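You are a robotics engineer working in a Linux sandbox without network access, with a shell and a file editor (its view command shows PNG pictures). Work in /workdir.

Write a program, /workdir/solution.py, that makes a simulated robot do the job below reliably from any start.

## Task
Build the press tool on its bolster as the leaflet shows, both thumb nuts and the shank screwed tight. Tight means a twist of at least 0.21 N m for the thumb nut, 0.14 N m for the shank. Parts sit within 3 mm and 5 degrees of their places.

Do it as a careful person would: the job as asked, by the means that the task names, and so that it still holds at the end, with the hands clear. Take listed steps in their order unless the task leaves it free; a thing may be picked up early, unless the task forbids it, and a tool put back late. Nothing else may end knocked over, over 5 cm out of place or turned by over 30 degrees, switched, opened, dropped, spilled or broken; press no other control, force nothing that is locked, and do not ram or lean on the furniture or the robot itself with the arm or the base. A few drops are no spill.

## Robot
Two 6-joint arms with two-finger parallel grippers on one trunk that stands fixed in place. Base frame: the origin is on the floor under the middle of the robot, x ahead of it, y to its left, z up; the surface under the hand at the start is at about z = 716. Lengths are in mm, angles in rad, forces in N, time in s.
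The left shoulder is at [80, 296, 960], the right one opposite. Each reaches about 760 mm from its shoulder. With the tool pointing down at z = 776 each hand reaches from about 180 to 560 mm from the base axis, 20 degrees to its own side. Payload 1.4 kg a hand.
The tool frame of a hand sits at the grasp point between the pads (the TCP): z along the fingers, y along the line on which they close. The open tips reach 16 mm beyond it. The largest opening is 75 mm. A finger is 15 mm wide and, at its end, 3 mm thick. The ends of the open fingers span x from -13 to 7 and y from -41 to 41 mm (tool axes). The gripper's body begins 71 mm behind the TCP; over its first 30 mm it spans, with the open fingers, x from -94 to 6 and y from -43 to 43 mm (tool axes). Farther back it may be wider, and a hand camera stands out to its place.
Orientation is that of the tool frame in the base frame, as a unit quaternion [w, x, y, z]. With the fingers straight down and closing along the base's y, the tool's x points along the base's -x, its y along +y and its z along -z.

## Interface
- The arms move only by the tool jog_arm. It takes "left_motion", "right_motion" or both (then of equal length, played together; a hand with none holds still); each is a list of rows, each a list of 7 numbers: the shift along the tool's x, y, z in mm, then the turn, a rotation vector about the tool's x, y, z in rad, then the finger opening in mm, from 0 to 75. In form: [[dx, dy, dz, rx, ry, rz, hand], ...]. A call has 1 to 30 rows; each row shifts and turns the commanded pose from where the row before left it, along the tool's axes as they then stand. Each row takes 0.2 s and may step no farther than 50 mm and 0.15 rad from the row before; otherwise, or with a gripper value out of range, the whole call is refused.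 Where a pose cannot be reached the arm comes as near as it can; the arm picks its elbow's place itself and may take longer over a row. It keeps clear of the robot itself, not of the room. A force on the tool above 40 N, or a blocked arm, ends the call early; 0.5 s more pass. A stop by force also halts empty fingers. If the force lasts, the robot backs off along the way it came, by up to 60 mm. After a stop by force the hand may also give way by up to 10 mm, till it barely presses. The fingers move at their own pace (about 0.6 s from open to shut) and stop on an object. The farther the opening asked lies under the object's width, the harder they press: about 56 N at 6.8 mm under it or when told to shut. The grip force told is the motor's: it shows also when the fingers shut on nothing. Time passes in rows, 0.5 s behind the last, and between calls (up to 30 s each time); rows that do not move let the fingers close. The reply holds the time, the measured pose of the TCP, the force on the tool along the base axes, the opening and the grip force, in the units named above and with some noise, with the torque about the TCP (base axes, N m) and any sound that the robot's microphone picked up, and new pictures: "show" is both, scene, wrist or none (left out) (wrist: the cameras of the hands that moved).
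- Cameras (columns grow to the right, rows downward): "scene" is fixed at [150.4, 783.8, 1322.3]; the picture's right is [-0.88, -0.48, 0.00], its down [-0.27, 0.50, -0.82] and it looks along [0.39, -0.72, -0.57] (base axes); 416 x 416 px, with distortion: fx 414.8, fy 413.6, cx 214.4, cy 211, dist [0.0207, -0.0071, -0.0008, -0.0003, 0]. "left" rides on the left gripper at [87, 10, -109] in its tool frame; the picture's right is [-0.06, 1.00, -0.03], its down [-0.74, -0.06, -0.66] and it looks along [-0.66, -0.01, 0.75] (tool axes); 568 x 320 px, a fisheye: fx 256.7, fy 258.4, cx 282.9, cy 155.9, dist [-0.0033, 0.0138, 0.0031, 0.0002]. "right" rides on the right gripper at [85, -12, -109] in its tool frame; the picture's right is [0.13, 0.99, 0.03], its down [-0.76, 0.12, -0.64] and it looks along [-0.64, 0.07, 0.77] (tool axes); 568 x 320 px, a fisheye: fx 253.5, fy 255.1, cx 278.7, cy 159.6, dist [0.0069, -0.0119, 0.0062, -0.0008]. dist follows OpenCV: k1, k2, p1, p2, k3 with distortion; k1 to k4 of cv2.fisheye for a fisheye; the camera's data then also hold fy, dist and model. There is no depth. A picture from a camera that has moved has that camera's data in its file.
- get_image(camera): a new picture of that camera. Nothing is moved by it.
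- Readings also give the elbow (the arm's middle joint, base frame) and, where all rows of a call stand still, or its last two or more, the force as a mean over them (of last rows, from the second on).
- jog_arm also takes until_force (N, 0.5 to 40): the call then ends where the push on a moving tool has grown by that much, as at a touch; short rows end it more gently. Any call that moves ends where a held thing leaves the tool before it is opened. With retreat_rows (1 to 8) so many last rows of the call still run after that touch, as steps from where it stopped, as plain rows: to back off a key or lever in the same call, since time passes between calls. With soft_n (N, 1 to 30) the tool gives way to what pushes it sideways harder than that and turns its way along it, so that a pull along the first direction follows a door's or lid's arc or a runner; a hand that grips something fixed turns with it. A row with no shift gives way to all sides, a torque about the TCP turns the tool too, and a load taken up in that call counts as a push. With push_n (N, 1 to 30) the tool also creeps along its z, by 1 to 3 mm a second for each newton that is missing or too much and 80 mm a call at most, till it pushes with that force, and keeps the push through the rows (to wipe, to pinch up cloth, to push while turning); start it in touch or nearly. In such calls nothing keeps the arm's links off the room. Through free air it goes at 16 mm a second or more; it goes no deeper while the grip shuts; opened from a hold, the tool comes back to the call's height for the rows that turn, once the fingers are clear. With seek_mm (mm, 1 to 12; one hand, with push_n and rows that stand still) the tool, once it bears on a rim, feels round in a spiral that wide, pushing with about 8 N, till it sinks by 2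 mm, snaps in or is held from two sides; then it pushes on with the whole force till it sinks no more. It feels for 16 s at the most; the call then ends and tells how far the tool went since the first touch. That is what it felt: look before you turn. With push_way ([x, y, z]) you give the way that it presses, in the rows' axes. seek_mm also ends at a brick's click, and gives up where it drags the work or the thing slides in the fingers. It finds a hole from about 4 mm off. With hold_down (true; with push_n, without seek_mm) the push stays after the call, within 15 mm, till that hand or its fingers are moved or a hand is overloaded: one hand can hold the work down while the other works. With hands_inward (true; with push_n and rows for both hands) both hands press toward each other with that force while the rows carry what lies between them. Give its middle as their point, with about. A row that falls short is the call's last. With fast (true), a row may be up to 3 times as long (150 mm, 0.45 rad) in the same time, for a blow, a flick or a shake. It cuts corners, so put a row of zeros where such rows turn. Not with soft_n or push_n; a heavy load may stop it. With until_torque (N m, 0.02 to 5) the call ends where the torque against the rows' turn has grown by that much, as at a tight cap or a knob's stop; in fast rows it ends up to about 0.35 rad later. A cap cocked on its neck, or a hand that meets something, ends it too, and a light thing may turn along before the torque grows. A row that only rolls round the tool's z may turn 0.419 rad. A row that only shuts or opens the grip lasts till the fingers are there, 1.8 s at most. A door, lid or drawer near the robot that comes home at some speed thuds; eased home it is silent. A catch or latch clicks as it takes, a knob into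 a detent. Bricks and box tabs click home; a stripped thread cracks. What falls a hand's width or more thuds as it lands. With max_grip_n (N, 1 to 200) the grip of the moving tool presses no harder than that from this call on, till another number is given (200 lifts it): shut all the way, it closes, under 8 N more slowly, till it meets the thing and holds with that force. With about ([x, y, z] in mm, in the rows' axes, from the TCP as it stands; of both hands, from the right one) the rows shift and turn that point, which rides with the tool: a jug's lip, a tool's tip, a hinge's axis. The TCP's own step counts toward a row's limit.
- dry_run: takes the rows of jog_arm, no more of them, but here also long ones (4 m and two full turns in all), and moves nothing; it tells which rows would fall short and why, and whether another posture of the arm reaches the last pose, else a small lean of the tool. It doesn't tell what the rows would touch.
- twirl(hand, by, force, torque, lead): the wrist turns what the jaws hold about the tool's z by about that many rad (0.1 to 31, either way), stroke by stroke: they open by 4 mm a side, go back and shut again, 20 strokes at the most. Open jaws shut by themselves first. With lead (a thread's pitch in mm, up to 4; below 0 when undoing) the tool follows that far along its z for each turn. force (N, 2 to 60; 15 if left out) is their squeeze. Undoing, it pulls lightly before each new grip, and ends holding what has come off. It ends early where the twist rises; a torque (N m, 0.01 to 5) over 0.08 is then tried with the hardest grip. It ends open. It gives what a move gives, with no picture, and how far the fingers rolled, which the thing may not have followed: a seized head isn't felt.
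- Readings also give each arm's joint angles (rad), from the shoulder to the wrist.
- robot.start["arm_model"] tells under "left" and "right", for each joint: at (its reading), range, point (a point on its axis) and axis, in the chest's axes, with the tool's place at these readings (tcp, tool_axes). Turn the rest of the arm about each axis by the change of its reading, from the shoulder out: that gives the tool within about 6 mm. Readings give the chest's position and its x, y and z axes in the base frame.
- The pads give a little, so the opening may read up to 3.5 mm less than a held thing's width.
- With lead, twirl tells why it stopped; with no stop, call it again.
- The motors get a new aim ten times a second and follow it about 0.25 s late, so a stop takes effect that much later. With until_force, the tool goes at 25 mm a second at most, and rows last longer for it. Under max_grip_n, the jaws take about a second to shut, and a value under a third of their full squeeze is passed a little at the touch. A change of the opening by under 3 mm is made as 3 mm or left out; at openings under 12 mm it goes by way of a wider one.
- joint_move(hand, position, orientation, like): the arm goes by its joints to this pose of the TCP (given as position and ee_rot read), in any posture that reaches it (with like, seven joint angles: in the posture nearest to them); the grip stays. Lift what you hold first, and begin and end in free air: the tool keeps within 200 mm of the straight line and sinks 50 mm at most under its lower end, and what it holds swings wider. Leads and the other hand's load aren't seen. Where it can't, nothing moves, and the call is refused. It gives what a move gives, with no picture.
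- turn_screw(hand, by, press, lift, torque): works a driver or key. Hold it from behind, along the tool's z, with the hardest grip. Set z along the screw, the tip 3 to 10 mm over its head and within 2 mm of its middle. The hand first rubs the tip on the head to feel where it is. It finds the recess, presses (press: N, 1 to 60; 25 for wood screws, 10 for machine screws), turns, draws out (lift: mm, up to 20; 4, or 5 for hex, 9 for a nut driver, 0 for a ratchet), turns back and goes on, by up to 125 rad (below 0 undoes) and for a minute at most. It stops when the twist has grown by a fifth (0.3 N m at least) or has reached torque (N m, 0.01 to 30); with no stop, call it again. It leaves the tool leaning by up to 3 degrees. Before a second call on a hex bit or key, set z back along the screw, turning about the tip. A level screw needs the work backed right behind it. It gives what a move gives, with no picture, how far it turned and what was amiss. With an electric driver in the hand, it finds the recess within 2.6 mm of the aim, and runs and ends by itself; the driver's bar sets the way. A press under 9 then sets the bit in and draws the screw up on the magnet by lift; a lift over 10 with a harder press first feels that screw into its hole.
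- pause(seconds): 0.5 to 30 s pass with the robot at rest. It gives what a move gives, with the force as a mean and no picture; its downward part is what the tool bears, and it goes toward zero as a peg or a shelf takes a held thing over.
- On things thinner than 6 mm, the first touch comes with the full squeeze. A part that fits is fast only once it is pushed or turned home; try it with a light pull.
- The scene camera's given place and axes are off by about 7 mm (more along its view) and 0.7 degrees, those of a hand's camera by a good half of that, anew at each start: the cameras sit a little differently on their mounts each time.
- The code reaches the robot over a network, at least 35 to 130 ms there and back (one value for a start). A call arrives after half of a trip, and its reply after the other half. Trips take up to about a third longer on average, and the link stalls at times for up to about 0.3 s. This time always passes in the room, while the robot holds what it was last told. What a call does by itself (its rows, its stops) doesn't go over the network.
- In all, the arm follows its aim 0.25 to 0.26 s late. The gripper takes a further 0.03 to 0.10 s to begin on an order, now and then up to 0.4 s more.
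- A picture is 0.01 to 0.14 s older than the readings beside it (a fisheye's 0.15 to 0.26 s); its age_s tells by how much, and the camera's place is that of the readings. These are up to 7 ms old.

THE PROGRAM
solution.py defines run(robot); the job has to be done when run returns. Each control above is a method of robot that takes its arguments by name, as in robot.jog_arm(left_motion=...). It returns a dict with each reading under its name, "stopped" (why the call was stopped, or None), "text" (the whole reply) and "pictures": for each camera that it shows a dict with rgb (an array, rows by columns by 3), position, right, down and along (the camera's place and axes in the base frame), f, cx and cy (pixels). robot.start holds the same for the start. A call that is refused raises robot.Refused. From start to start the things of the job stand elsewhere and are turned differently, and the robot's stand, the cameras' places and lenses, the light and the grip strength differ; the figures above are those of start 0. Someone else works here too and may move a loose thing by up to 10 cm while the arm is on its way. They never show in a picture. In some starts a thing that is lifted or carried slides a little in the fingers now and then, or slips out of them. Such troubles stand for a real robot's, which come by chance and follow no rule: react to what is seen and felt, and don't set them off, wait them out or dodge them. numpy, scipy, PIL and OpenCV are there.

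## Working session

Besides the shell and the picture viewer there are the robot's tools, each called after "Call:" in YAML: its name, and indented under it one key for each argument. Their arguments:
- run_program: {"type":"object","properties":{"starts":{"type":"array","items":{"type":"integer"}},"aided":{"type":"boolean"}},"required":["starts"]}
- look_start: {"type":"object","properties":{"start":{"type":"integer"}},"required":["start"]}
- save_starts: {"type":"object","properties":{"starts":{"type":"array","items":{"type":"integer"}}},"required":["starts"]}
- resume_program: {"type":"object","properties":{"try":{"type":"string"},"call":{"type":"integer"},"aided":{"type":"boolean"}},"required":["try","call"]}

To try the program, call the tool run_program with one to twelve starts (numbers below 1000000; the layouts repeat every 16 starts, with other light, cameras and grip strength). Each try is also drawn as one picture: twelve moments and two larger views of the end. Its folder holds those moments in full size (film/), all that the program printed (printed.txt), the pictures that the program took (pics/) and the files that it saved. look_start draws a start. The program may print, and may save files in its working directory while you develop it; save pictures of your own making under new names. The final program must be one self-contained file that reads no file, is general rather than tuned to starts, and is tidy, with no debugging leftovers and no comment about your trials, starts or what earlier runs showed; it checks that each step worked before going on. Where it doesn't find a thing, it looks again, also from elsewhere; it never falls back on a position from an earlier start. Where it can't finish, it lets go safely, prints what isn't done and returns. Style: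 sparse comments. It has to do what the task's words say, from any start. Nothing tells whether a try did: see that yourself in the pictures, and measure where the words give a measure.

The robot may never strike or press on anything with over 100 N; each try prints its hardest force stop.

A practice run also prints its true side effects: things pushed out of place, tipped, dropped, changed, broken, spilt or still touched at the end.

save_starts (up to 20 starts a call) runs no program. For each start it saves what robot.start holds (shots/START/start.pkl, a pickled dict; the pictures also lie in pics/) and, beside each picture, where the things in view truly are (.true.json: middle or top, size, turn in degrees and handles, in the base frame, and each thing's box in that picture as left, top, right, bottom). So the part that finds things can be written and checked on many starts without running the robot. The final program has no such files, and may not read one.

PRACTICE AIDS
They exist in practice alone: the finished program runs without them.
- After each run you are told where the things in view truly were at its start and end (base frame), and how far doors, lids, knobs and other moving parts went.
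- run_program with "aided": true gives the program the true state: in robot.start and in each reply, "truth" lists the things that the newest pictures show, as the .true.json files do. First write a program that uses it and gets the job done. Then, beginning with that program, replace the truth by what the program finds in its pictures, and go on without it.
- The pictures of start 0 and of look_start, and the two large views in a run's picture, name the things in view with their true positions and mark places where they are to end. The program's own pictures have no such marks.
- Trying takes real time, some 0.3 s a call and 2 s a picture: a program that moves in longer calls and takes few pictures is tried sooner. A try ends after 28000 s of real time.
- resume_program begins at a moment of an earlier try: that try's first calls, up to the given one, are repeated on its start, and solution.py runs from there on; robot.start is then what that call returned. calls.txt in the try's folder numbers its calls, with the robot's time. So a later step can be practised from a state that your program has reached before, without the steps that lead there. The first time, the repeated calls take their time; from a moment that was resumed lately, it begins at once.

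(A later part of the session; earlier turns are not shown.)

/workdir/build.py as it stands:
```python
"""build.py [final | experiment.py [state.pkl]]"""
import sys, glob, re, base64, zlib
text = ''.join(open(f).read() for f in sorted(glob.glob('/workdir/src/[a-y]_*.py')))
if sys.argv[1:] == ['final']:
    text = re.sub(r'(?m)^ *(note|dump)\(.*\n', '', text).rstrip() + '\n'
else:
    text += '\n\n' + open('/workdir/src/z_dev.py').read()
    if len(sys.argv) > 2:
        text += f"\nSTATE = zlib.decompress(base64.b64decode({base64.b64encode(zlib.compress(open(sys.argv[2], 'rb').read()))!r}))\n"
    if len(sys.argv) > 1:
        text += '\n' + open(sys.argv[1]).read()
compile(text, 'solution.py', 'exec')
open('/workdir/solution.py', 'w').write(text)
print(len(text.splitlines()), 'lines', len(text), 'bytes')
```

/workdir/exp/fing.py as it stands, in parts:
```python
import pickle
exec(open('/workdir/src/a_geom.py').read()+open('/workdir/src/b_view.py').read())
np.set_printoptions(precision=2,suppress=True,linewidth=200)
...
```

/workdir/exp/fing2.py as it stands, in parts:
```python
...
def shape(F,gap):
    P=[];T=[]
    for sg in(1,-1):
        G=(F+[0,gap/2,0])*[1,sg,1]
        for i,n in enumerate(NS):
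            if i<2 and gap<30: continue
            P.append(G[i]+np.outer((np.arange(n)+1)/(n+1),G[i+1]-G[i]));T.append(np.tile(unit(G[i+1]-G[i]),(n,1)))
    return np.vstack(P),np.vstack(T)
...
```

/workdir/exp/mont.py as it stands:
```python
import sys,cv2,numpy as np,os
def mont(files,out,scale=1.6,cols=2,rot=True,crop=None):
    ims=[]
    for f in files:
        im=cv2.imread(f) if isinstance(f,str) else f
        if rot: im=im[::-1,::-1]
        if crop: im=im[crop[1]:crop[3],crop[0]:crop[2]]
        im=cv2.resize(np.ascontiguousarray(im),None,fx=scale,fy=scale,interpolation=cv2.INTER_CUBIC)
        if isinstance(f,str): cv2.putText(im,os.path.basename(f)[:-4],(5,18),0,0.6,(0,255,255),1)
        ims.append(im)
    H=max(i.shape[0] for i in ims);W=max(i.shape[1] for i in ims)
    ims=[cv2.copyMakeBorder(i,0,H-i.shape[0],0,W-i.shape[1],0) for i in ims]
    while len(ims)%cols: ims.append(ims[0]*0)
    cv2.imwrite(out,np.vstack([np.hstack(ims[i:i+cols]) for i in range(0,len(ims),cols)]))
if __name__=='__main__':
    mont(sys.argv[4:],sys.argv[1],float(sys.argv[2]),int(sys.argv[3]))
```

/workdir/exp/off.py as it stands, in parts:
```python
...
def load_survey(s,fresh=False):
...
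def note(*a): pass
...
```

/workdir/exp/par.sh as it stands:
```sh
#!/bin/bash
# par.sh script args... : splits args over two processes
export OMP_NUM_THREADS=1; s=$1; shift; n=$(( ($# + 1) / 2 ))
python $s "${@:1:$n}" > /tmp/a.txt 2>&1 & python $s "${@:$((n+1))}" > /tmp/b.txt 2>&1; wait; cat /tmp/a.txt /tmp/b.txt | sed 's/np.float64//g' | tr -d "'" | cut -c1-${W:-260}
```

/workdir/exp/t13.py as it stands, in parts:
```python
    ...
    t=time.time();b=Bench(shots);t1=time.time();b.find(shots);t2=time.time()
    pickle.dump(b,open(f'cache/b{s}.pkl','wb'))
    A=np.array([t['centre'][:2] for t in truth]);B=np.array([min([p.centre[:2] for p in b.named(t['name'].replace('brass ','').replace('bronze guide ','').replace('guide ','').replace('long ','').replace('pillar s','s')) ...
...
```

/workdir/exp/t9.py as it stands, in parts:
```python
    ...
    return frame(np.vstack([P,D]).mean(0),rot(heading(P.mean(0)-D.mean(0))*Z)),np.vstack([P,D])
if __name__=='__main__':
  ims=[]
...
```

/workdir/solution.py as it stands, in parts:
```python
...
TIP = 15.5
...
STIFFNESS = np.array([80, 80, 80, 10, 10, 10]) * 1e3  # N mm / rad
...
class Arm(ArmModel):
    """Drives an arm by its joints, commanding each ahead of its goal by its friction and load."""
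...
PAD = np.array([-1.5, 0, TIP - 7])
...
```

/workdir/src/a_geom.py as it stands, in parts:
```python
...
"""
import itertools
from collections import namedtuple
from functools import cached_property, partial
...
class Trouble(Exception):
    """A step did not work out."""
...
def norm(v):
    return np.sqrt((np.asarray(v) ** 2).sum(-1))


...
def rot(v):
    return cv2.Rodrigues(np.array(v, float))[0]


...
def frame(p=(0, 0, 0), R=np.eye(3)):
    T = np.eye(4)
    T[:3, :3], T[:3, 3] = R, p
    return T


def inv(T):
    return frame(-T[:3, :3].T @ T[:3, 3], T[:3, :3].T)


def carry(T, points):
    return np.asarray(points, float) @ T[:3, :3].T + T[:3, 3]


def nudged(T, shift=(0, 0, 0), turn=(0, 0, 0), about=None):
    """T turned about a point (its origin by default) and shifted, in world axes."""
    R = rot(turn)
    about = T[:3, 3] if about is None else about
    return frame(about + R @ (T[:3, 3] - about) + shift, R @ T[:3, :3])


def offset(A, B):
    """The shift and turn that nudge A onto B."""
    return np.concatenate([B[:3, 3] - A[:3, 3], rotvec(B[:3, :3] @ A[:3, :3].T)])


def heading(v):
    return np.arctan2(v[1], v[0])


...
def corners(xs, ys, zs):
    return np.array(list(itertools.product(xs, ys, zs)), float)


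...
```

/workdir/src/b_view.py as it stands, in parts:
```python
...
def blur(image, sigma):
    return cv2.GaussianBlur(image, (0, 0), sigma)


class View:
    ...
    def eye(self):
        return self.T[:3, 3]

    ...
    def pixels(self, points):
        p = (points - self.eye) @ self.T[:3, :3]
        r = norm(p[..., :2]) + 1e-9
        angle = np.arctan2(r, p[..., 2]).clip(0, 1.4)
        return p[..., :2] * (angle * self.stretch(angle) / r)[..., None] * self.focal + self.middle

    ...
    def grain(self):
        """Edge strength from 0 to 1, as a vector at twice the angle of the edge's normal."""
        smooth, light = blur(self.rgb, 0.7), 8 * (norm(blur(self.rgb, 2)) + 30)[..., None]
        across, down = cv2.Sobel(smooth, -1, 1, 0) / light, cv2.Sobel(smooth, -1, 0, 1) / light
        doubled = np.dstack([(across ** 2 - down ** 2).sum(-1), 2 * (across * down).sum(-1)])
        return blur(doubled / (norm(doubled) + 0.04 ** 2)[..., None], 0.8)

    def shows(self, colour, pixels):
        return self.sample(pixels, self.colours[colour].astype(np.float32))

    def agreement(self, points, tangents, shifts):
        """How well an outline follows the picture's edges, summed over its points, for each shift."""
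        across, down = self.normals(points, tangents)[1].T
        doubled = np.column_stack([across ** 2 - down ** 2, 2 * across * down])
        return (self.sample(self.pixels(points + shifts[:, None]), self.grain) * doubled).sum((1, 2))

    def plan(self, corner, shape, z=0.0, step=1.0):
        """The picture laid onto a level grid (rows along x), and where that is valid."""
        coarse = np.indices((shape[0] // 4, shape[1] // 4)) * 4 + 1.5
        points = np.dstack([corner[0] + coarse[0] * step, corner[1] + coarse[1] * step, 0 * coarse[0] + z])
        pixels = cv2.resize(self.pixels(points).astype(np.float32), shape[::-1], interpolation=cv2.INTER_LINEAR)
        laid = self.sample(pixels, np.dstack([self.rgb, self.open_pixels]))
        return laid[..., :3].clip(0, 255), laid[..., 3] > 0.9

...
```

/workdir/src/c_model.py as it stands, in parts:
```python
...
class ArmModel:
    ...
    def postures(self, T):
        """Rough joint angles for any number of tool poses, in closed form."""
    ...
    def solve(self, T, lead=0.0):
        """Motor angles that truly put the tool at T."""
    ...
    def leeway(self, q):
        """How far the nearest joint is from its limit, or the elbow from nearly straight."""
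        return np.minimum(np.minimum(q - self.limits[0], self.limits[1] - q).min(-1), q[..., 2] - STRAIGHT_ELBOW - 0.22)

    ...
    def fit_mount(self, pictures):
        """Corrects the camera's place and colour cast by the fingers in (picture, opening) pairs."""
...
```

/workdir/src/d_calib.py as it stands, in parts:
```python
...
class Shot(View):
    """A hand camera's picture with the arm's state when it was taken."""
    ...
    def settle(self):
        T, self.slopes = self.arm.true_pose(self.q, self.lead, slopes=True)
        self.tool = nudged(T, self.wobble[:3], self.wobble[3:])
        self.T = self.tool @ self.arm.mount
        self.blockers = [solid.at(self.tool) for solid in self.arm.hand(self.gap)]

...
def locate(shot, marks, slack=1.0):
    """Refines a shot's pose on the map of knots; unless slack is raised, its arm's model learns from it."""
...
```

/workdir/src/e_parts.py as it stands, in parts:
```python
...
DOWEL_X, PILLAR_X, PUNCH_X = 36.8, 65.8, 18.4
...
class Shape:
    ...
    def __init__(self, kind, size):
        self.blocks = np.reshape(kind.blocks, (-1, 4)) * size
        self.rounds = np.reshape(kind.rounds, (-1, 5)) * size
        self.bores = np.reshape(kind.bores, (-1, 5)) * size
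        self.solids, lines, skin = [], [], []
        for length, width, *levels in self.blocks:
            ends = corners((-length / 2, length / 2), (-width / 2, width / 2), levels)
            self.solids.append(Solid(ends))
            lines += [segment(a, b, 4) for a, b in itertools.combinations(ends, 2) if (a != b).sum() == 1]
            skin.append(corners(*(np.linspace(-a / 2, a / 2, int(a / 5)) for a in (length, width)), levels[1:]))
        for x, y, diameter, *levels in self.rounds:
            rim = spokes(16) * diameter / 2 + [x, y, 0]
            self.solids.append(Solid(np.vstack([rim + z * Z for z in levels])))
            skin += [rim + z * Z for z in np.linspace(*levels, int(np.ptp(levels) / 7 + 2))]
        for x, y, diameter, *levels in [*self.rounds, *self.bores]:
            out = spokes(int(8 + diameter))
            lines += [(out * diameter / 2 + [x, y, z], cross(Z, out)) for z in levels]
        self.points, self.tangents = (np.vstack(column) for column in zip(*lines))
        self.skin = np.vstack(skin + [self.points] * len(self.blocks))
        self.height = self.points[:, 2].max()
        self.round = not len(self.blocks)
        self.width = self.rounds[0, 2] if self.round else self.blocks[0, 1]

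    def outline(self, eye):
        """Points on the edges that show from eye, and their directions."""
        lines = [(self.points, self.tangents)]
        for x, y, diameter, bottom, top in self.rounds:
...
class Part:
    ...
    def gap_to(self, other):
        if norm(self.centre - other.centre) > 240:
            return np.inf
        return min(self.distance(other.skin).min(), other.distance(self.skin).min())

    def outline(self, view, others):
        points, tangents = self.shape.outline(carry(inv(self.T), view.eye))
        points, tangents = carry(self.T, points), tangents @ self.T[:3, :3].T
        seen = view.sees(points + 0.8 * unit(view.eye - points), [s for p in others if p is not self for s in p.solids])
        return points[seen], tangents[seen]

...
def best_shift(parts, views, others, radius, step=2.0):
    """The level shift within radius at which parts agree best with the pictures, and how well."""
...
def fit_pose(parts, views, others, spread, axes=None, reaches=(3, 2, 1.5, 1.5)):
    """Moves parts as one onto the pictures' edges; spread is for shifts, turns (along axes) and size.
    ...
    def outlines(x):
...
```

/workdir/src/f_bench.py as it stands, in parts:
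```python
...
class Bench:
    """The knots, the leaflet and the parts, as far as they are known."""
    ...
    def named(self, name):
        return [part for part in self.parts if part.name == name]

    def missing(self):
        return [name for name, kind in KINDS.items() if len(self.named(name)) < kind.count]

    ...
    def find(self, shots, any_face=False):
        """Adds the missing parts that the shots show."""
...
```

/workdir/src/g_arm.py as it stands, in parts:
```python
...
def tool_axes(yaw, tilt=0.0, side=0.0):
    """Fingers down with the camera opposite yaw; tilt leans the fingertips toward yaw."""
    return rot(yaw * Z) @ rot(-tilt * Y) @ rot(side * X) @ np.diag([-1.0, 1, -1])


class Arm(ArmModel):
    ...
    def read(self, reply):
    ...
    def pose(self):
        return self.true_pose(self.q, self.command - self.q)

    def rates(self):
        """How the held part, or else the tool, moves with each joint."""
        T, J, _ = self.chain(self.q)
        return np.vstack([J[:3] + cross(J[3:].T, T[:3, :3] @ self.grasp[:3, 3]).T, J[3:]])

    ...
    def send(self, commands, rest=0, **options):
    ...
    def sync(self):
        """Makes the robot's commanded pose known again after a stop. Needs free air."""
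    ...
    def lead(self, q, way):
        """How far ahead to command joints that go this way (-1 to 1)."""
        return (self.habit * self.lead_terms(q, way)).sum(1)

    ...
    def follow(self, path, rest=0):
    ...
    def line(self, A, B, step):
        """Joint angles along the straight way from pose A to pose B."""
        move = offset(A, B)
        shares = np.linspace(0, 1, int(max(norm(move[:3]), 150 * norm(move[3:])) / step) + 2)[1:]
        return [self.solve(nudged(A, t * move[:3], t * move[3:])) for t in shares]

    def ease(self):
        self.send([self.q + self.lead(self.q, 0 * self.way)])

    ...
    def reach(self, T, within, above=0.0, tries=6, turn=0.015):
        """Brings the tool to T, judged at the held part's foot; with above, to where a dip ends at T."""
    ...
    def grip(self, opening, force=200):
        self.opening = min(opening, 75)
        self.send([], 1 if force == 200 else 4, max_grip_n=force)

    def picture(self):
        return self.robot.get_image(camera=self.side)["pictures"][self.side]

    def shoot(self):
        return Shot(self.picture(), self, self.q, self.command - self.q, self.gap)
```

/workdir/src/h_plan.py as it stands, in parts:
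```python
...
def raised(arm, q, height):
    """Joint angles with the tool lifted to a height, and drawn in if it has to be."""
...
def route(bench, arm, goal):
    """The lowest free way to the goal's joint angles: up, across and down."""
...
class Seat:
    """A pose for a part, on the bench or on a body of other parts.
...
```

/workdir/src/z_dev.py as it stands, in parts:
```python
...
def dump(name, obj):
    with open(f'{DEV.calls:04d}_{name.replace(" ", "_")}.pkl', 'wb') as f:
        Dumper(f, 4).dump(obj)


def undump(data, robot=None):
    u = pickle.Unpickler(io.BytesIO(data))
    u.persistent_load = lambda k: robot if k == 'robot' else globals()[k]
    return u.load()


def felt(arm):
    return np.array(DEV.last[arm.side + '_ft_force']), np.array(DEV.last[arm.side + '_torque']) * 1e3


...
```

```bash
cd /workdir && cat > src/i_hand.py <<'E'
# ---------------------------------------------------------------- handling a part

SLIDES = np.arange(-8, 8.1, 0.5)
AIMS = corners(*[np.arange(-4, 4.1, 0.2)] * 2, [0]).reshape(41, 41, 3)
WIGGLE = np.array([12, 20, 16, 22, 22, 18]) * 1e-3
STEEL = 77e-6  # N / mm^3


class Lost(Trouble):
    """A part is not where it was thought to be."""

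    def __init__(self, part):
        super().__init__(f"the {part.name} is not where it was")
        self.part = part


class Hold:
    """A part in an arm's fingers. It may slide and pitch between the pads, so it is watched."""

    def __init__(self, bench, arm, part, shot):
        self.bench, self.arm, self.part = bench, arm, part
        G = inv(shot.tool) @ part.T
        self.anchor = frame(G[:3, 3] * [1, 0, 1], tool_axes(0, np.arctan2(-G[0, 2], -G[2, 2])).T)
        self.lever = norm((carry(self.anchor, part.shape.skin) - PAD)[:, ::2]).max()
        self.pitches = np.arange(-int(0.5 * self.lever), int(0.5 * self.lever) + 1) * 0.5 / self.lever
        self.belief = 0.0
        arm.held, arm.load = part, STEEL * part.shape.volume
        self.track(shot)

    def track(self, shot):
        part, others = self.part, [p for p in self.bench.parts if p is not self.part]
        part.put(shot.tool @ self.anchor)
        points, tangents = part.outline(shot, others)
        pad = frame(carry(shot.tool, PAD), rot((heading(shot.tool[:3, 1]) - np.pi / 2) * Z))
        plain = shot.without_edges([p.outline(shot, others) for p in others if p.gap_to(part) < 40])
        turns = [nudged(np.eye(4), turn=pitch * shot.tool[:3, 1], about=pad[:3, 3]) for pitch in self.pitches]
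        if len(points):
            self.belief = 0.5 * self.belief + np.array(
                [plain.agreement(carry(T, points), tangents @ T[:3, :3].T, np.outer(SLIDES, pad[:3, 0])) for T in turns])
        odds = self.belief - np.log1p((SLIDES / 1.0) ** 2) - 1.5 * np.log1p((self.pitches[:, None] / 0.02) ** 2)
        i, j = np.unravel_index(odds.argmax(), odds.shape)
        part.put(frame(SLIDES[j] * pad[:3, 0]) @ turns[i] @ part.T)
        fit = fit_pose([part], [shot], others, [0.25, 0.2, 0, 0.005, 0.003, 0.004], pad, (1.5, 1.2))
        self.arm.grasp = inv(shot.tool) @ part.T
        note("  track", SLIDES[j], round(self.pitches[i] * 1e3), fit[0][:6] * [1, 1, 1, 1e3, 1e3, 1e3], fit[2])

    def foot(self, seat):
        """Where the part is against its seat."""
        return (self.arm.pose @ self.arm.grasp)[:3, 3] - seat.T[:3, 3]

    def tool(self, seat, shift):
        return nudged(seat.T @ self.spin, shift) @ inv(self.arm.grasp)

    def sight(self, seat, afresh=False):
        shot = look(self.bench, self.arm) if afresh else self.arm.shoot()
        self.part.put(shot.tool @ self.arm.grasp)
        if seat.body:
            before = seat.T
            share = self.bench.settle(seat.body, [shot], 4 * afresh)
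            note("  body", offset(before, seat.T)[[0, 1, 5]] * [1, 1, 1e3], share)
            if share < 0.35:
                raise Lost(seat.body[0])
        self.track(shot)
        dump("sight", (shot, self.bench.parts, self.part, seat))

    def put(self, stop):
        arm, seat = self.arm, stop.seat
        foot, top = self.foot(seat), max(seat.mouths, default=0)
        engaged = norm(foot[:2]) < 3.5 and foot[2] < top - 1.5
        wanted = inv(seat.T) @ arm.pose if engaged else stop.tool
        across = (wanted @ arm.grasp)[:3, 1]
        self.spin = frame(R=rot((heading(across) - np.pi / 2 if self.part.shape.round else np.pi * (across[1] < 0)) * Z))
        if not engaged:
            withdraw(arm, 30)
            travel(self.bench, arm, self.tool(seat, (top + 14) * Z))
            self.sight(seat, afresh=True)
        for mouth in seat.mouths:
            if self.foot(seat)[2] > mouth - 1.5:
                self.enter(seat, mouth)
        if not seat.mouths:
            arm.reach(self.tool(seat, 4 * Z), (3, 3, 2.5))
        self.lower(seat, stop.lift, seat.force)
        if not seat.mouths:
            self.part.put(nudged(seat.T, self.foot(seat) * [1, 1, 0]))
        else:
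            self.part.put(nudged(seat.T, max(0, self.foot(seat)[2]) * Z))
        release(arm, min(stop.opening, self.part.shape.width + 12))

    def enter(self, seat, mouth):
        """Pecks at the likeliest spot that is left until the part drops into the opening."""
        odds = (1 + (norm(AIMS) / 0.9) ** 2) ** -2
        for attempt in range(30):
            aim = AIMS.reshape(-1, 3)[blur(odds, 2.5).argmax()]
            self.arm.reach(self.tool(seat, aim + mouth * Z), (2, 2, 2), above=6, tries=4)
            self.sight(seat)
            self.arm.reach(self.tool(seat, aim + mouth * Z), (0.5, 0.5, 3.5), above=5.5, tries=4,
                           turn=0.03 if self.part.shape.round else 0.004)
            self.arm.dip(self.foot(seat)[2] - mouth, 4)
            foot = self.foot(seat) - mouth * Z
            note("PECK", self.part.name, attempt, aim[:2], foot)
            if foot[2] < -5:
                return
            if (foot[2] < -1.8 or norm(foot[:2]) < 0.8 and attempt % 3 == 0) and self.lower(seat, mouth - 6, min(seat.force, 16)) < mouth - 4.5:
                return
            self.touched(foot[2] + 0.4)
            odds *= 1 - 0.75 * np.exp(-(norm(AIMS - foot * [1, 1, 0]) / 0.7) ** 2)
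        raise Trouble(f"the {self.part.name} does not go in")

    def touched(self, height):
        """Corrects the part's depth in the fingers after it bore on something at this seeming height."""
        shift = frame(-0.8 * height * self.arm.pose[2, :3])
        self.anchor, self.arm.grasp = shift @ self.anchor, shift @ self.arm.grasp
        self.belief *= abs(height) < 0.7

    def lower(self, seat, goal, most):
        """Guides the part down to a height over its seat, pressing and wiggling where it sticks."""
        arm, force = self.arm, 0.0
        height = self.foot(seat)[2]
        while height > goal:
            path = arm.line(self.tool(seat, height * Z), self.tool(seat, max(goal - 2, height - (8 if force else 20)) * Z), 2.5)
            way = np.tanh((path[-1] - arm.solve(self.tool(seat, height * Z))) / 0.003)
            path += path[-1:] * (5 if force else 1)
            push = -force * arm.rates()[2] / STIFFNESS
            push /= max(1, abs(push).max() / 0.3)
            shake = [WIGGLE * np.sin(k * np.array([1.6, 1.9, 1.4, 1.5, 1.3, 1.7])) * (force > 0) for k in range(len(path))]
            arm.send([q + arm.lead(q, way) + push + s for q, s in zip(path, shake[::-1])])
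            before, height = height, self.foot(seat)[2]
            note("  lower", force, self.foot(seat), offset(seat.T @ self.spin, arm.pose @ arm.grasp)[3:] * 1e3, felt(arm)[0])
            if before - height < (1.5 if force else 4):
                if force >= most or force and height < goal + 1.2:
                    break
                force = min(force + 6, most)
        return height


def look(bench, arm):
    shot = arm.shoot()
    count = locate(shot, bench.marks)
    note("  look", count, shot.wobble * [1, 1, 1, 1e3, 1e3, 1e3])
    return shot


def travel(bench, arm, T):
    arm.sync()
    arm.bias[:] = 0
    arm.follow(route(bench, arm, arm.solve(T)), 1)


def withdraw(arm, height):
    arm.follow([raised(arm, arm.q, arm.pose[2, 3] + z) for z in np.linspace(4, height, int(height / 7) + 1)], 1)


def release(arm, opening):
    part, arm.load = arm.held, 0.0
    arm.ease()
    arm.grip(opening)
    arm.held, arm.grasp = None, np.eye(4)
    withdraw(arm, 14 + max(0, part.skin[:, 2].max() - carry(arm.pose, TIP * Z)[2]))


def confirm(bench, part, shot, radius):
    """Updates a part's place from a close picture, or raises Lost."""
    before = part.T
    share = bench.settle([part], [shot], radius)
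    evidence = bench.evidence(part, [shot])
    note("  confirm", offset(before, part.T)[[0, 1, 5]] * [1, 1, 1e3], share, evidence)
    dump("confirm", (shot, bench.parts, part))
    if evidence is not None and evidence < 0.08:
        raise Lost(part)


def pick(bench, part, stop):
    arm = stop.arm
    part.put(stop.seat.T)
    hover = (14 + max(0, part.solids[0].points[:, 2].max() - carry(part.T @ stop.tool, TIP * Z)[2])) * Z
    arm.opening = stop.opening
    travel(bench, arm, nudged(part.T @ stop.tool, hover))
    confirm(bench, part, look(bench, arm), 4)
    T = part.T @ stop.tool
    arm.reach(nudged(T, hover - 4 * Z), (2.5, 2.5, 5), tries=3, turn=0.03)
    arm.follow(arm.line(nudged(T, hover - 4 * Z), nudged(T, 5 * Z), 6))
    arm.reach(T, (1.4, 1.4, 1.0), turn=0.03)
    arm.grip(0)
    note("GRIP", part.name, arm.gap - part.shape.width, offset(T, arm.pose)[:3])
    if not -2.5 < arm.gap - part.shape.width < 1.2:
        arm.grip(max(arm.gap + 8, stop.opening))
        withdraw(arm, hover[2])
        raise Lost(part)
    shot = look(bench, arm)
    hold = Hold(bench, arm, part, shot)
    dump("grip", (shot, bench.parts, part))
    return hold


E
cat > src/k_job.py <<'E'
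# ---------------------------------------------------------------- the job

# Tool poses of the left hand for the survey: x, y, z, yaw, tilt, side lean. The right hand mirrors them.
SURVEY = [(250, 420, 165, 0.3, -0.5, 0), (260, 230, 165, -0.2, -0.5, 0.15), (270, 40, 155, -0.1, -0.45, -0.1),
          (390, 0, 155, -1.4, -0.05, 0.1), (470, 70, 155, 0.4, 0, -0.1), (400, 170, 180, -0.4, -0.2, 0),
          (390, 330, 155, 0.9, -0.2, 0.2), (270, 560, 160, 1.0, -0.3, 0), (380, 480, 165, 0, -0.2, -0.1),
          (480, 520, 160, 0.7, 0.2, 0), (510, 400, 155, -0.7, -0.05, 0), (520, 220, 155, 0.1, 0.1, 0.1),
          (470, 50, 160, -0.5, 0.15, 0), (380, 120, 160, 0.8, 0, 0)]

# The leaflet's steps: places along the bolster, level of the seat, levels of the openings, free slide, push.
Step = namedtuple("Step", "name places level mouths slack force")
STEPS = [Step("dowel", (-DOWEL_X, DOWEL_X), 3.0, [21.1], 0, 30),
         Step("die plate", (0,), 21.1, [59.0], 0, 18),
         Step("spacer", (-DOWEL_X, DOWEL_X), 34.8, [59.0], 12, 12),
         Step("stripper plate", (0,), 44.1, [59.0], 0, 18),
         Step("pillar", (-PILLAR_X, PILLAR_X), 3.0, [21.1], 0, 30),
         Step("spring", (-PILLAR_X, PILLAR_X), 21.1, [99.4], 20, 6),
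         Step("bush", (-PILLAR_X, PILLAR_X), 63.3, [99.4], 15, 18),
         Step("punch plate", (0,), 67.4, [99.4, 86.5], 0, 18),
         Step("thin punch", (-PUNCH_X, PUNCH_X), 44.0, [81.0], 15, 12),
         Step("thick punch", (0,), 44.0, [81.0], 15, 12),
         Step("head plate", (0,), 90.2, [113.2], 0, 18)]


class Builder:
    def __init__(self, robot):
        self.arms = [Arm(robot, side) for side in ("left", "right")]
        self.bench, self.active = None, None

    def parked(self, arm):
        return frame(PARKING * [1, arm.sign, 1], tool_axes(0.9 * arm.sign))

    def use(self, arm):
        """Parks the other arm, so that only one is over the bench at a time."""
        if self.active not in (arm, None):
            travel(self.bench, self.active, self.parked(self.active))
        self.active = arm

    def survey_poses(self, arm):
        poses = [frame([x, arm.sign * y, z], tool_axes(arm.sign * yaw, tilt, arm.sign * side))
                 for x, y, z, yaw, tilt, side in SURVEY]
        return [T for T in poses if arm.leeway(arm.postures(T)) > 0.03]

    def survey(self):
        """Calibrates both arms and finds the parts."""
        self.arms[1].follow([self.arms[1].solve(self.parked(self.arms[1]))])
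        shots = []
        for arm in self.arms:
            taken, fingers = [], []
            for n, T in enumerate(self.survey_poses(arm)):
                arm.opening = 0
                arm.follow([arm.solve(T)], 2)
                taken.append((arm.picture(), arm, arm.q, arm.command - arm.q, 0))
                if n in (1, 5):
                    fingers.append((taken[-1][0], 0))
                    for gap in (75, 35):
                        arm.grip(gap)
                        fingers.append((arm.picture(), arm.gap))
            arm.follow([arm.solve(self.parked(arm))])
            arm.fit_mount(fingers)
            shots += [Shot(*state) for state in taken]
        self.bench = Bench(shots)
        self.bench.find(shots)
        self.bench.built = self.bench.named("bolster")
        note("SURVEY", self.bench.size, self.bench.missing())
        dump("survey", (self, shots))

    def height_left(self, arm, part, seat):
        """Looks how far a part that was let go still stands above its seat."""
        bench, shot = self.bench, look(self.bench, arm)
        bench.settle(seat.body, [shot], 2)
        heights = np.arange(-1.5, max(seat.mouths) + 1.5, 0.5)
        merits = []
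        for height in heights:
            part.put(nudged(seat.T, height * Z))
            merits.append(best_shift([part], [shot], bench.parts, 0)[0])
        height = heights[np.argmax(merits)]
        part.put(nudged(seat.T, height * Z))
        note("SEEN", part.name, height, max(merits), merits[3], bench.evidence(part, [shot]))
        dump("seen", (shot, bench.parts, part, seat))
        if max(merits) < 0.15:
            raise Lost(part)
        return height

    def install(self, step, x):
        bench, size = self.bench, self.bench.size
        goal = Seat(frame(np.array([x, 0, step.level]) * size), list(bench.built),
                    [(mouth - step.level) * size for mouth in step.mouths], step.slack, step.force)
        for _ in range(6):
            part = min((p for p in bench.named(step.name) if p not in bench.built), key=lambda p: norm(p.T[:3, 3] - goal.T[:3, 3]))
            note("PLAN", step.name, x, part.centre)
            start, _ = plan(bench, self.arms, part, goal)
            self.use(start.arm)
            hold = pick(bench, part, start)
            _, stop = plan(bench, self.arms, part, goal)
            hold.put(stop)
            if stop.seat is goal and self.height_left(start.arm, part, goal) < 1.6:
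                part.put(goal.T)
                bench.built.append(part)
                return
        raise Trouble(f"the {step.name} is not in its place")

    def build(self):
        if self.bench is None:
            self.survey()
        for step, x in [(step, x) for step in STEPS for x in step.places][len(self.bench.built) - 1:]:
            dump("state_" + step.name, self)
            self.install(step, x)
        dump("state_end", self)
        self.use(None)


def run(robot):
    Builder(robot).build()
E
python - <<'E'
p='/workdir/src/e_parts.py';s=open(p).read()
s=s.replace('''        self.width = self.rounds[0, 2] if self.round else self.blocks[0, 1]
''','''        self.width = self.rounds[0, 2] if self.round else self.blocks[0, 1]
        self.volume = (sum(length * width * (top - bottom) for length, width, bottom, top in self.blocks)
                       + sum(sign * np.pi / 4 * diameter ** 2 * (top - bottom)
                             for sign, items in ((1, self.rounds), (-1, self.bores)) for *_, diameter, bottom, top in items))
''');open(p,'w').write(s)
p='/workdir/src/b_view.py';s=open(p).read()
s=s.replace('''    def shows(self, colour, pixels):''','''    def without_edges(self, outlines):
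        """A copy of the view that is blind to the edges along known outlines."""
        view = copy.copy(self)
        view.grain = self.grain.copy()
        for points, tangents in outlines:
            ends = np.stack([self.pixels(points + reach * tangents) for reach in (-1.5, 1.5)], 1)
            cv2.polylines(view.grain, list((16 * ends).round().astype(np.int32)), False, 0, 2, cv2.LINE_8, 4)
        return view

    def shows(self, colour, pixels):''');open(p,'w').write(s)
p='/workdir/src/a_geom.py';s=open(p).read()
s=s.replace('import itertools\n','import copy\nimport itertools\n');open(p,'w').write(s)
E
cat > exp/res.py <<'E'
def experiment(robot):
    job=undump(STATE,robot)
    for arm in job.arms: arm.read(robot.start)
    job.build()
E
cd exp && export OMP_NUM_THREADS=1 && cat > t20.py <<'E'
from off import *
import off,types
np.set_printoptions(precision=1)
L=[];off.note=lambda *a:L.append(a)
def fake(s):
    arms,shots,marks,truth=load_survey(s);b=pickle.load(open(f'cache/b{s}.pkl','rb'))
    for a in arms: a.__class__=Arm;a.sign=1 if a.side=='left' else -1;a.held=None;a.grasp=np.eye(4)
    return arms,b
if __name__=='__main__':
  for s in map(int,sys.argv[1:]):
    arms,bench=fake(s);size=bench.size;bench.built=bench.named('bolster');out=[];t=time.time()
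    T=frame([400,100,50],tool_axes(.5,.3,.2))
    if s==0: print([(a.postures(T)-a.solve(T))*1e3 for a in arms])
    for step in STEPS:
        for x in step.places:
            goal=Seat(frame(np.array([x,0,step.level])*size),list(bench.built),[(m-step.level)*size for m in step.mouths],step.slack,step.force)
            c=[p for p in bench.named(step.name) if p not in bench.built]
            if not c: continue
            part=min(c,key=lambda p:norm(p.T[:3,3]-goal.T[:3,3]))
            try:
                a,b=plan(bench,arms,part,goal);u=L[-1][2];out.append(step.name[:3]+':'+'>'.join('LR'[e[1]]+str(e[2]) for e in u[::2])+f'({L[-1][1]-2:.1f})'+'^'*(b.lift>0))
            except Trouble as e: out.append(step.name[:3]+':FAIL'+str(part.centre.round()))
            part.put(goal.T);bench.built.append(part)
    print(s,round(time.time()-t),*out)
E
./par.sh t20.py 0 1 2 3 4 5 6 7 8 9 10 11
```

```text
[array([ 1.7,  0.5, 14.6, -9.5,  0.7, -1.8]), array([ 2.4, 12.4,  4.1,  3. ,  4.1, -0.2])]
0 4 dow:L0(1.1) dow:L0(0.9) die:R24(1.7) spa:L0(0.9)^ spa:L0(0.7)^ str:FAIL[575.  -0.   5.] pil:L18(0.9) pil:L18(0.8) spr:L18(1.3) spr:L42(4.6) bus:L18(0.7) bus:L0(0.1) pun:R24(1.1) thi:L18(1.3) thi:L36(2.3)^ thi:L0(1.0)^ hea:R24(1.2)
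1 3 die:R30(1.8) spa:L0(0.7)^ spa:L0(0.6)^ str:R0(0.1) pil:L0(0.3) spr:L12(0.8) spr:L0(1.0)^ bus:L0(0.4) bus:L0(0.0) pun:R0(0.2) thi:L24(1.4)^ thi:L24(1.5)^ thi:L6(0.7)^ hea:R0(0.3)
2 2 dow:R54(4.5) dow:L42(3.5) die:L48(5.0) spa:R48(4.3)^ spa:FAIL[730. 139.   5.] str:R0>L48(5.8) pil:R66(5.1) pil:L36(1.8) spr:FAIL[790. 237.  21.] spr:L42(2.3) bus:R30(1.5) bus:L36(2.1) pun:R18>L48(7.0) thi:R36(2.4) thi:L48(3.4)^ thi:R30(1.9)^ hea:FAIL[ 389.
3 3 dow:L-6(1.7) dow:L0(0.6) die:R12(1.3) spa:R0(0.7)^ spa:L0(0.8)^ str:R12(0.6) pil:L30(1.2) pil:L0(0.2) spr:L30(2.0)^ spr:L6(0.9)^ bus:R0(0.1) bus:L0(0.1) pun:R12(0.7) thi:R30(1.9)^ thi:L30(2.0)^ thi:L18(1.3)^ hea:R12(0.7)
4 3 dow:L36(2.7) dow:L0(1.8) die:R0(1.5) spa:R18(1.2)^ spa:L24(1.4)^ str:R0(0.7) pil:L42(2.1) pil:L18(0.6) spr:R42(2.7)^ spr:L18(1.1) bus:L42(2.5) bus:L18(0.7) pun:R0(1.5) thi:R30(1.9) thi:L30(1.8)^ thi:L36(2.4)^ hea:R6(1.7)
5 3 dow:L18(1.8) dow:L0(0.5) die:R0(0.9) spa:R0(0.7)^ spa:L0(0.7)^ str:R0(0.5) pil:L30(1.2) pil:L0(0.1) spr:L36(2.6)^ spr:L0(0.7)^ bus:R0(0.5) bus:L0(0.0) pun:R0(0.1) thi:L18(1.4)^ thi:L18(1.2)^ thi:L30(1.7)^ hea:R0(0.1)
6 3 dow:L0(1.3) dow:L0(0.4) die:R-12(2.6) spa:L24(1.4)^ spa:L36(2.2)^ str:FAIL[ 555. -127.    5.] pil:L30(1.2) pil:L0(0.2) spr:L24(2.1)^ spr:L36(2.3) bus:L24(1.2) bus:L0(0.1) pun:R42(2.3) thi:L36(2.9)^ thi:L-6(1.3) thi:L24(1.4)^ hea:L18(1.0)
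7 4 dow:L24(1.9) dow:L0(0.5) die:R24(1.6) spa:L24(1.5)^ spa:L0(0.8)^ str:R6(0.2) pil:L30(1.3) pil:L0(0.1) spr:R0(0.5) spr:L6(0.9)^ bus:R0(0.1) bus:L0(0.5) pun:R0(1.9) thi:L24(1.7) thi:L18(1.3)^ thi:R0(0.8)^ hea:R6(0.3)
8 4 dow:L0(1.2) dow:L0(1.0) die:L0(1.5) spa:L0(1.0)^ spa:L0(1.4)^ str:L0(0.5) pil:L18(0.7) pil:L-6(0.6) spr:L-6(1.4)^ spr:L0(1.2) bus:L-6(0.5) bus:L30(1.6) pun:R42(2.8) thi:L36(2.2) thi:L24(1.8) thi:L-6(1.2)^ hea:R48(3.1)
9 3 dow:L0(1.5) dow:L0(0.5) die:R12(2.0) spa:R0(0.7)^ spa:L30(2.2)^ str:R12(0.4) pil:L30(1.2) pil:L0(0.1) spr:L42(3.6)^ spr:L6(0.9)^ bus:L24(1.2) bus:L0(0.1) pun:R12(0.6) thi:L30(1.8)^ thi:L-12(1.3) thi:L24(1.7)^ hea:R12(0.5)
10 3 dow:R30(2.5) dow:L0(1.5) die:R0(0.9) spa:R0(0.7)^ spa:R18(1.2)^ str:R0(0.2) pil:L36(2.0) pil:L18(0.5) spr:R30(1.9)^ spr:L30(1.6) bus:R0(0.1) bus:L18(0.7) pun:R0(0.2) thi:L36(2.1) thi:R0(1.0)^ thi:L30(1.8)^ hea:R0(0.3)
11 4 dow:L0(1.6) dow:L0(0.9) die:R0(0.8) spa:L-18(2.3)^ spa:L-6(1.2)^ str:R0(0.0) pil:L24(1.2) pil:L-6(0.7) spr:R0(0.6)^ spr:L-6(1.6) bus:R0(0.2) bus:L-6(0.7) pun:R18(0.5) thi:L24(1.9) thi:L-12(1.7) thi:L24(1.6)^ hea:R6(0.2)
```

```bash
cd /workdir
python build.py
```

```text
1713 lines 84625 bytes
```

Call:
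run_program:
  starts: [5,7,10]

```text
start 5: the program crashed; ended at 446 s after 259 calls; force stops 0; side effects: pt pillar1 is still touched; picture: runs/010_start5/film.png
truly, at the start (base frame, mm): guide pillar middle [498.0, 250.0, 771.0], turned 64.0 degrees; long dowel middle [521.0, 151.0, 751.0], turned -152.0 degrees; brass spacer middle [396.0, 277.0, 723.0], turned -37.0 degrees; pillar spring middle [314.0, 341.0, 740.0], turned 171.0 degrees; bronze guide bush middle [287.0, 150.0, 730.0], turned 13.0 degrees; guide pillar middle [510.0, 201.0, 771.0], turned 126.0 degrees; long dowel middle [533.0, 102.0, 751.0], turned 122.0 degrees; brass spacer middle [313.0, 33.0, 723.0], turned -135.0 degrees; pillar spring middle [681.0, 280.0, 740.0], turned -30.0 degrees; bronze guide bush middle [408.0, 394.0, 730.0], turned -61.0 degrees; die plate middle [340.0, -191.0, 725.0], turned 4.0 degrees; stripper plate middle [562.0, -237.0, 723.0], turned -99.0 degrees; punch plate middle [460.0, -297.0, 742.0], turned 84.0 degrees; thin punch middle [572.0, 243.0, 742.0], turned 20.0 degrees; thick punch middle [609.0, 162.0, 742.0], turned 160.0 degrees; thin punch middle [323.0, 171.0, 742.0], turned 23.0 degrees
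truly, at the end (base frame, mm): guide pillar middle [499.0, 250.0, 771.0], turned 64.0 degrees; long dowel middle [416.0, -5.0, 751.0], turned 17.0 degrees; pillar spring middle [314.0, 341.0, 740.0], turned 171.0 degrees; bronze guide bush middle [287.0, 150.0, 730.0], turned 13.0 degrees; guide pillar middle [469.0, -91.0, 795.0], turned 83.0 degrees; long dowel middle [454.0, -68.0, 751.0], turned 93.0 degrees; pillar spring middle [681.0, 280.0, 740.0], turned -30.0 degrees; bronze guide bush middle [408.0, 394.0, 730.0], turned -61.0 degrees; die plate middle [435.0, -37.0, 747.0], turned 120.0 degrees; stripper plate middle [435.0, -37.0, 768.0], turned 120.0 degrees; punch plate middle [460.0, -297.0, 742.0], turned 84.0 degrees; thin punch middle [572.0, 243.0, 742.0], turned 20.0 degrees; thick punch middle [609.0, 162.0, 742.0], turned 160.0 degrees; head plate middle [321.0, -434.0, 724.0], turned 49.0 degrees; thumb nut middle [369.0, 89.0, 726.0], turned -4.0 degrees; thumb nut middle [313.0, -118.0, 726.0], turned 95.0 degrees
Traceback (most recent call last):
  File "solution.py", line 1707, in run
    (globals().get('experiment') or final_run)(robot)
    ~~~~~~~~~~~~~~~~~~~~~~~~~~~~~~~~~~~~~~~~~~^^^^^^^
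  File "solution.py", line 1626, in run
    Builder(robot).build()
    ~~~~~~~~~~~~~~~~~~~~^^
  File "solution.py", line 1620, in build
    self.install(step, x)
    ~~~~~~~~~~~~^^^^^^^^^
  File "solution.py", line 1608, in install
    hold.put(stop)
    ~~~~~~~~^^^^^^
  File "solution.py", line 1397, in put
    self.enter(seat, mouth)
    ~~~~~~~~~~^^^^^^^^^^^^^
  File "solution.py", line 1413, in enter
    self.sight(seat)
    ~~~~~~~~~~^^^^^^
  File "solution.py", line 1380, in sight
    raise Lost(seat.body[0])
<run_path>.Lost: the bolster is not where it was

start 7: the program crashed; ended at 617 s after 359 calls; force stops 0; side effects: pt die is still touched; picture: runs/010_start7/film.png
truly, at the start (base frame, mm): guide pillar middle [501.0, 272.0, 778.0], turned 118.0 degrees; long dowel middle [532.0, 174.0, 758.0], turned 23.0 degrees; brass spacer middle [298.0, 199.0, 730.0], turned 60.0 degrees; pillar spring middle [518.0, 370.0, 747.0], turned 20.0 degrees; bronze guide bush middle [571.0, 270.0, 737.0], turned -85.0 degrees; guide pillar middle [516.0, 223.0, 778.0], turned 12.0 degrees; long dowel middle [547.0, 125.0, 758.0], turned -173.0 degrees; brass spacer middle [367.0, 202.0, 730.0], turned -78.0 degrees; pillar spring middle [311.0, 76.0, 747.0], turned 14.0 degrees; bronze guide bush middle [283.0, -73.0, 737.0], turned 103.0 degrees; die plate middle [577.0, -410.0, 732.0], turned 155.0 degrees; stripper plate middle [366.0, -178.0, 730.0], turned -69.0 degrees; punch plate middle [548.0, -97.0, 749.0], turned 105.0 degrees; thin punch middle [299.0, 392.0, 749.0], turned 13.0 degrees; thick punch middle [321.0, -84.0, 749.0], turned 36.0 degrees; thin punch middle [505.0, 14.0, 749.0], turned 154.0 degrees
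truly, at the end (base frame, mm): guide pillar middle [501.0, 272.0, 778.0], turned 118.0 degrees; long dowel middle [438.0, -14.0, 758.0], turned -7.0 degrees; brass spacer middle [298.0, 199.0, 730.0], turned 60.0 degrees; pillar spring middle [518.0, 370.0, 747.0], turned 20.0 degrees; guide pillar middle [516.0, 223.0, 778.0], turned 12.0 degrees; long dowel middle [443.0, -89.0, 758.0], turned 129.0 degrees; brass spacer middle [367.0, 202.0, 730.0], turned -78.0 degrees; pillar spring middle [311.0, 76.0, 747.0], turned 14.0 degrees; bronze guide bush middle [283.0, -73.0, 737.0], turned 103.0 degrees; die plate middle [440.0, -59.0, 795.0], turned -86.0 degrees; stripper plate middle [366.0, -178.0, 730.0], turned -69.0 degrees; punch plate middle [548.0, -97.0, 749.0], turned 105.0 degrees; thin punch middle [299.0, 392.0, 749.0], turned 13.0 degrees; thick punch middle [321.0, -84.0, 749.0], turned 36.0 degrees; thin punch middle [505.0, 14.0, 749.0], turned 154.0 degrees; head plate middle [439.0, -334.0, 731.0], turned 117.0 degrees
Traceback (most recent call last):
  File "solution.py", line 1707, in run
    (globals().get('experiment') or final_run)(robot)
    ~~~~~~~~~~~~~~~~~~~~~~~~~~~~~~~~~~~~~~~~~~^^^^^^^
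  File "solution.py", line 1626, in run
    Builder(robot).build()
    ~~~~~~~~~~~~~~~~~~~~^^
  File "solution.py", line 1620, in build
    self.install(step, x)
    ~~~~~~~~~~~~^^^^^^^^^
  File "solution.py", line 1608, in install
    hold.put(stop)
    ~~~~~~~~^^^^^^
  File "solution.py", line 1397, in put
    self.enter(seat, mouth)
    ~~~~~~~~~~^^^^^^^^^^^^^
  File "solution.py", line 1425, in enter
    raise Trouble(f"the {self.part.name} does not go in")
<run_path>.Trouble: the die plate does not go in

start 10: the program crashed; ended at 926 s after 508 calls; force stops 0; side effects: pt pillar1 is still touched; picture: runs/010_start10/film.png
truly, at the start (base frame, mm): guide pillar middle [482.0, 281.0, 778.0], turned -164.0 degrees; long dowel middle [470.0, 181.0, 758.0], turned 148.0 degrees; brass spacer middle [353.0, -112.0, 731.0], turned -93.0 degrees; pillar spring middle [539.0, 4.0, 747.0], turned 113.0 degrees; bronze guide bush middle [335.0, 273.0, 738.0], turned 80.0 degrees; guide pillar middle [476.0, 231.0, 778.0], turned 130.0 degrees; long dowel middle [464.0, 131.0, 758.0], turned 45.0 degrees; brass spacer middle [424.0, 63.0, 731.0], turned 66.0 degrees; pillar spring middle [597.0, 137.0, 747.0], turned 93.0 degrees; bronze guide bush middle [338.0, 38.0, 738.0], turned -12.0 degrees; die plate middle [404.0, -428.0, 733.0], turned 46.0 degrees; stripper plate middle [411.0, -287.0, 731.0], turned -96.0 degrees; punch plate middle [493.0, -285.0, 749.0], turned 79.0 degrees; thin punch middle [546.0, 54.0, 749.0], turned 177.0 degrees; thick punch middle [530.0, 113.0, 749.0], turned 117.0 degrees; thin punch middle [283.0, -123.0, 749.0], turned 2.0 degrees
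truly, at the end (base frame, mm): guide pillar middle [482.0, 281.0, 778.0], turned -164.0 degrees; long dowel middle [455.0, -29.0, 758.0], turned -77.0 degrees; pillar spring middle [539.0, 4.0, 747.0], turned 113.0 degrees; bronze guide bush middle [335.0, 273.0, 738.0], turned 80.0 degrees; guide pillar middle [491.0, -120.0, 796.0], turned 84.0 degrees; long dowel middle [483.0, -97.0, 758.0], turned 29.0 degrees; pillar spring middle [597.0, 137.0, 747.0], turned 93.0 degrees; bronze guide bush middle [338.0, 38.0, 738.0], turned -12.0 degrees; die plate middle [469.0, -63.0, 754.0], turned -68.0 degrees; stripper plate middle [468.0, -63.0, 775.0], turned 113.0 degrees; punch plate middle [493.0, -285.0, 749.0], turned 79.0 degrees; thin punch middle [546.0, 54.0, 749.0], turned 177.0 degrees; thick punch middle [530.0, 113.0, 749.0], turned 117.0 degrees; thin punch middle [283.0, -123.0, 749.0], turned 2.0 degrees; head plate middle [328.0, -231.0, 732.0], turned 33.0 degrees; thumb nut middle [355.0, 103.0, 734.0], turned -108.0 degrees
Traceback (most recent call last):
  File "solution.py", line 1707, in run
    (globals().get('experiment') or final_run)(robot)
    ~~~~~~~~~~~~~~~~~~~~~~~~~~~~~~~~~~~~~~~~~~^^^^^^^
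  File "solution.py", line 1626, in run
    Builder(robot).build()
    ~~~~~~~~~~~~~~~~~~~~^^
  File "solution.py", line 1620, in build
    self.install(step, x)
    ~~~~~~~~~~~~^^^^^^^^^
  File "solution.py", line 1608, in install
    hold.put(stop)
    ~~~~~~~~^^^^^^
  File "solution.py", line 1397, in put
    self.enter(seat, mouth)
    ~~~~~~~~~~^^^^^^^^^^^^^
  File "solution.py", line 1425, in enter
    raise Trouble(f"the {self.part.name} does not go in")
<run_path>.Trouble: the pillar does not go in
```

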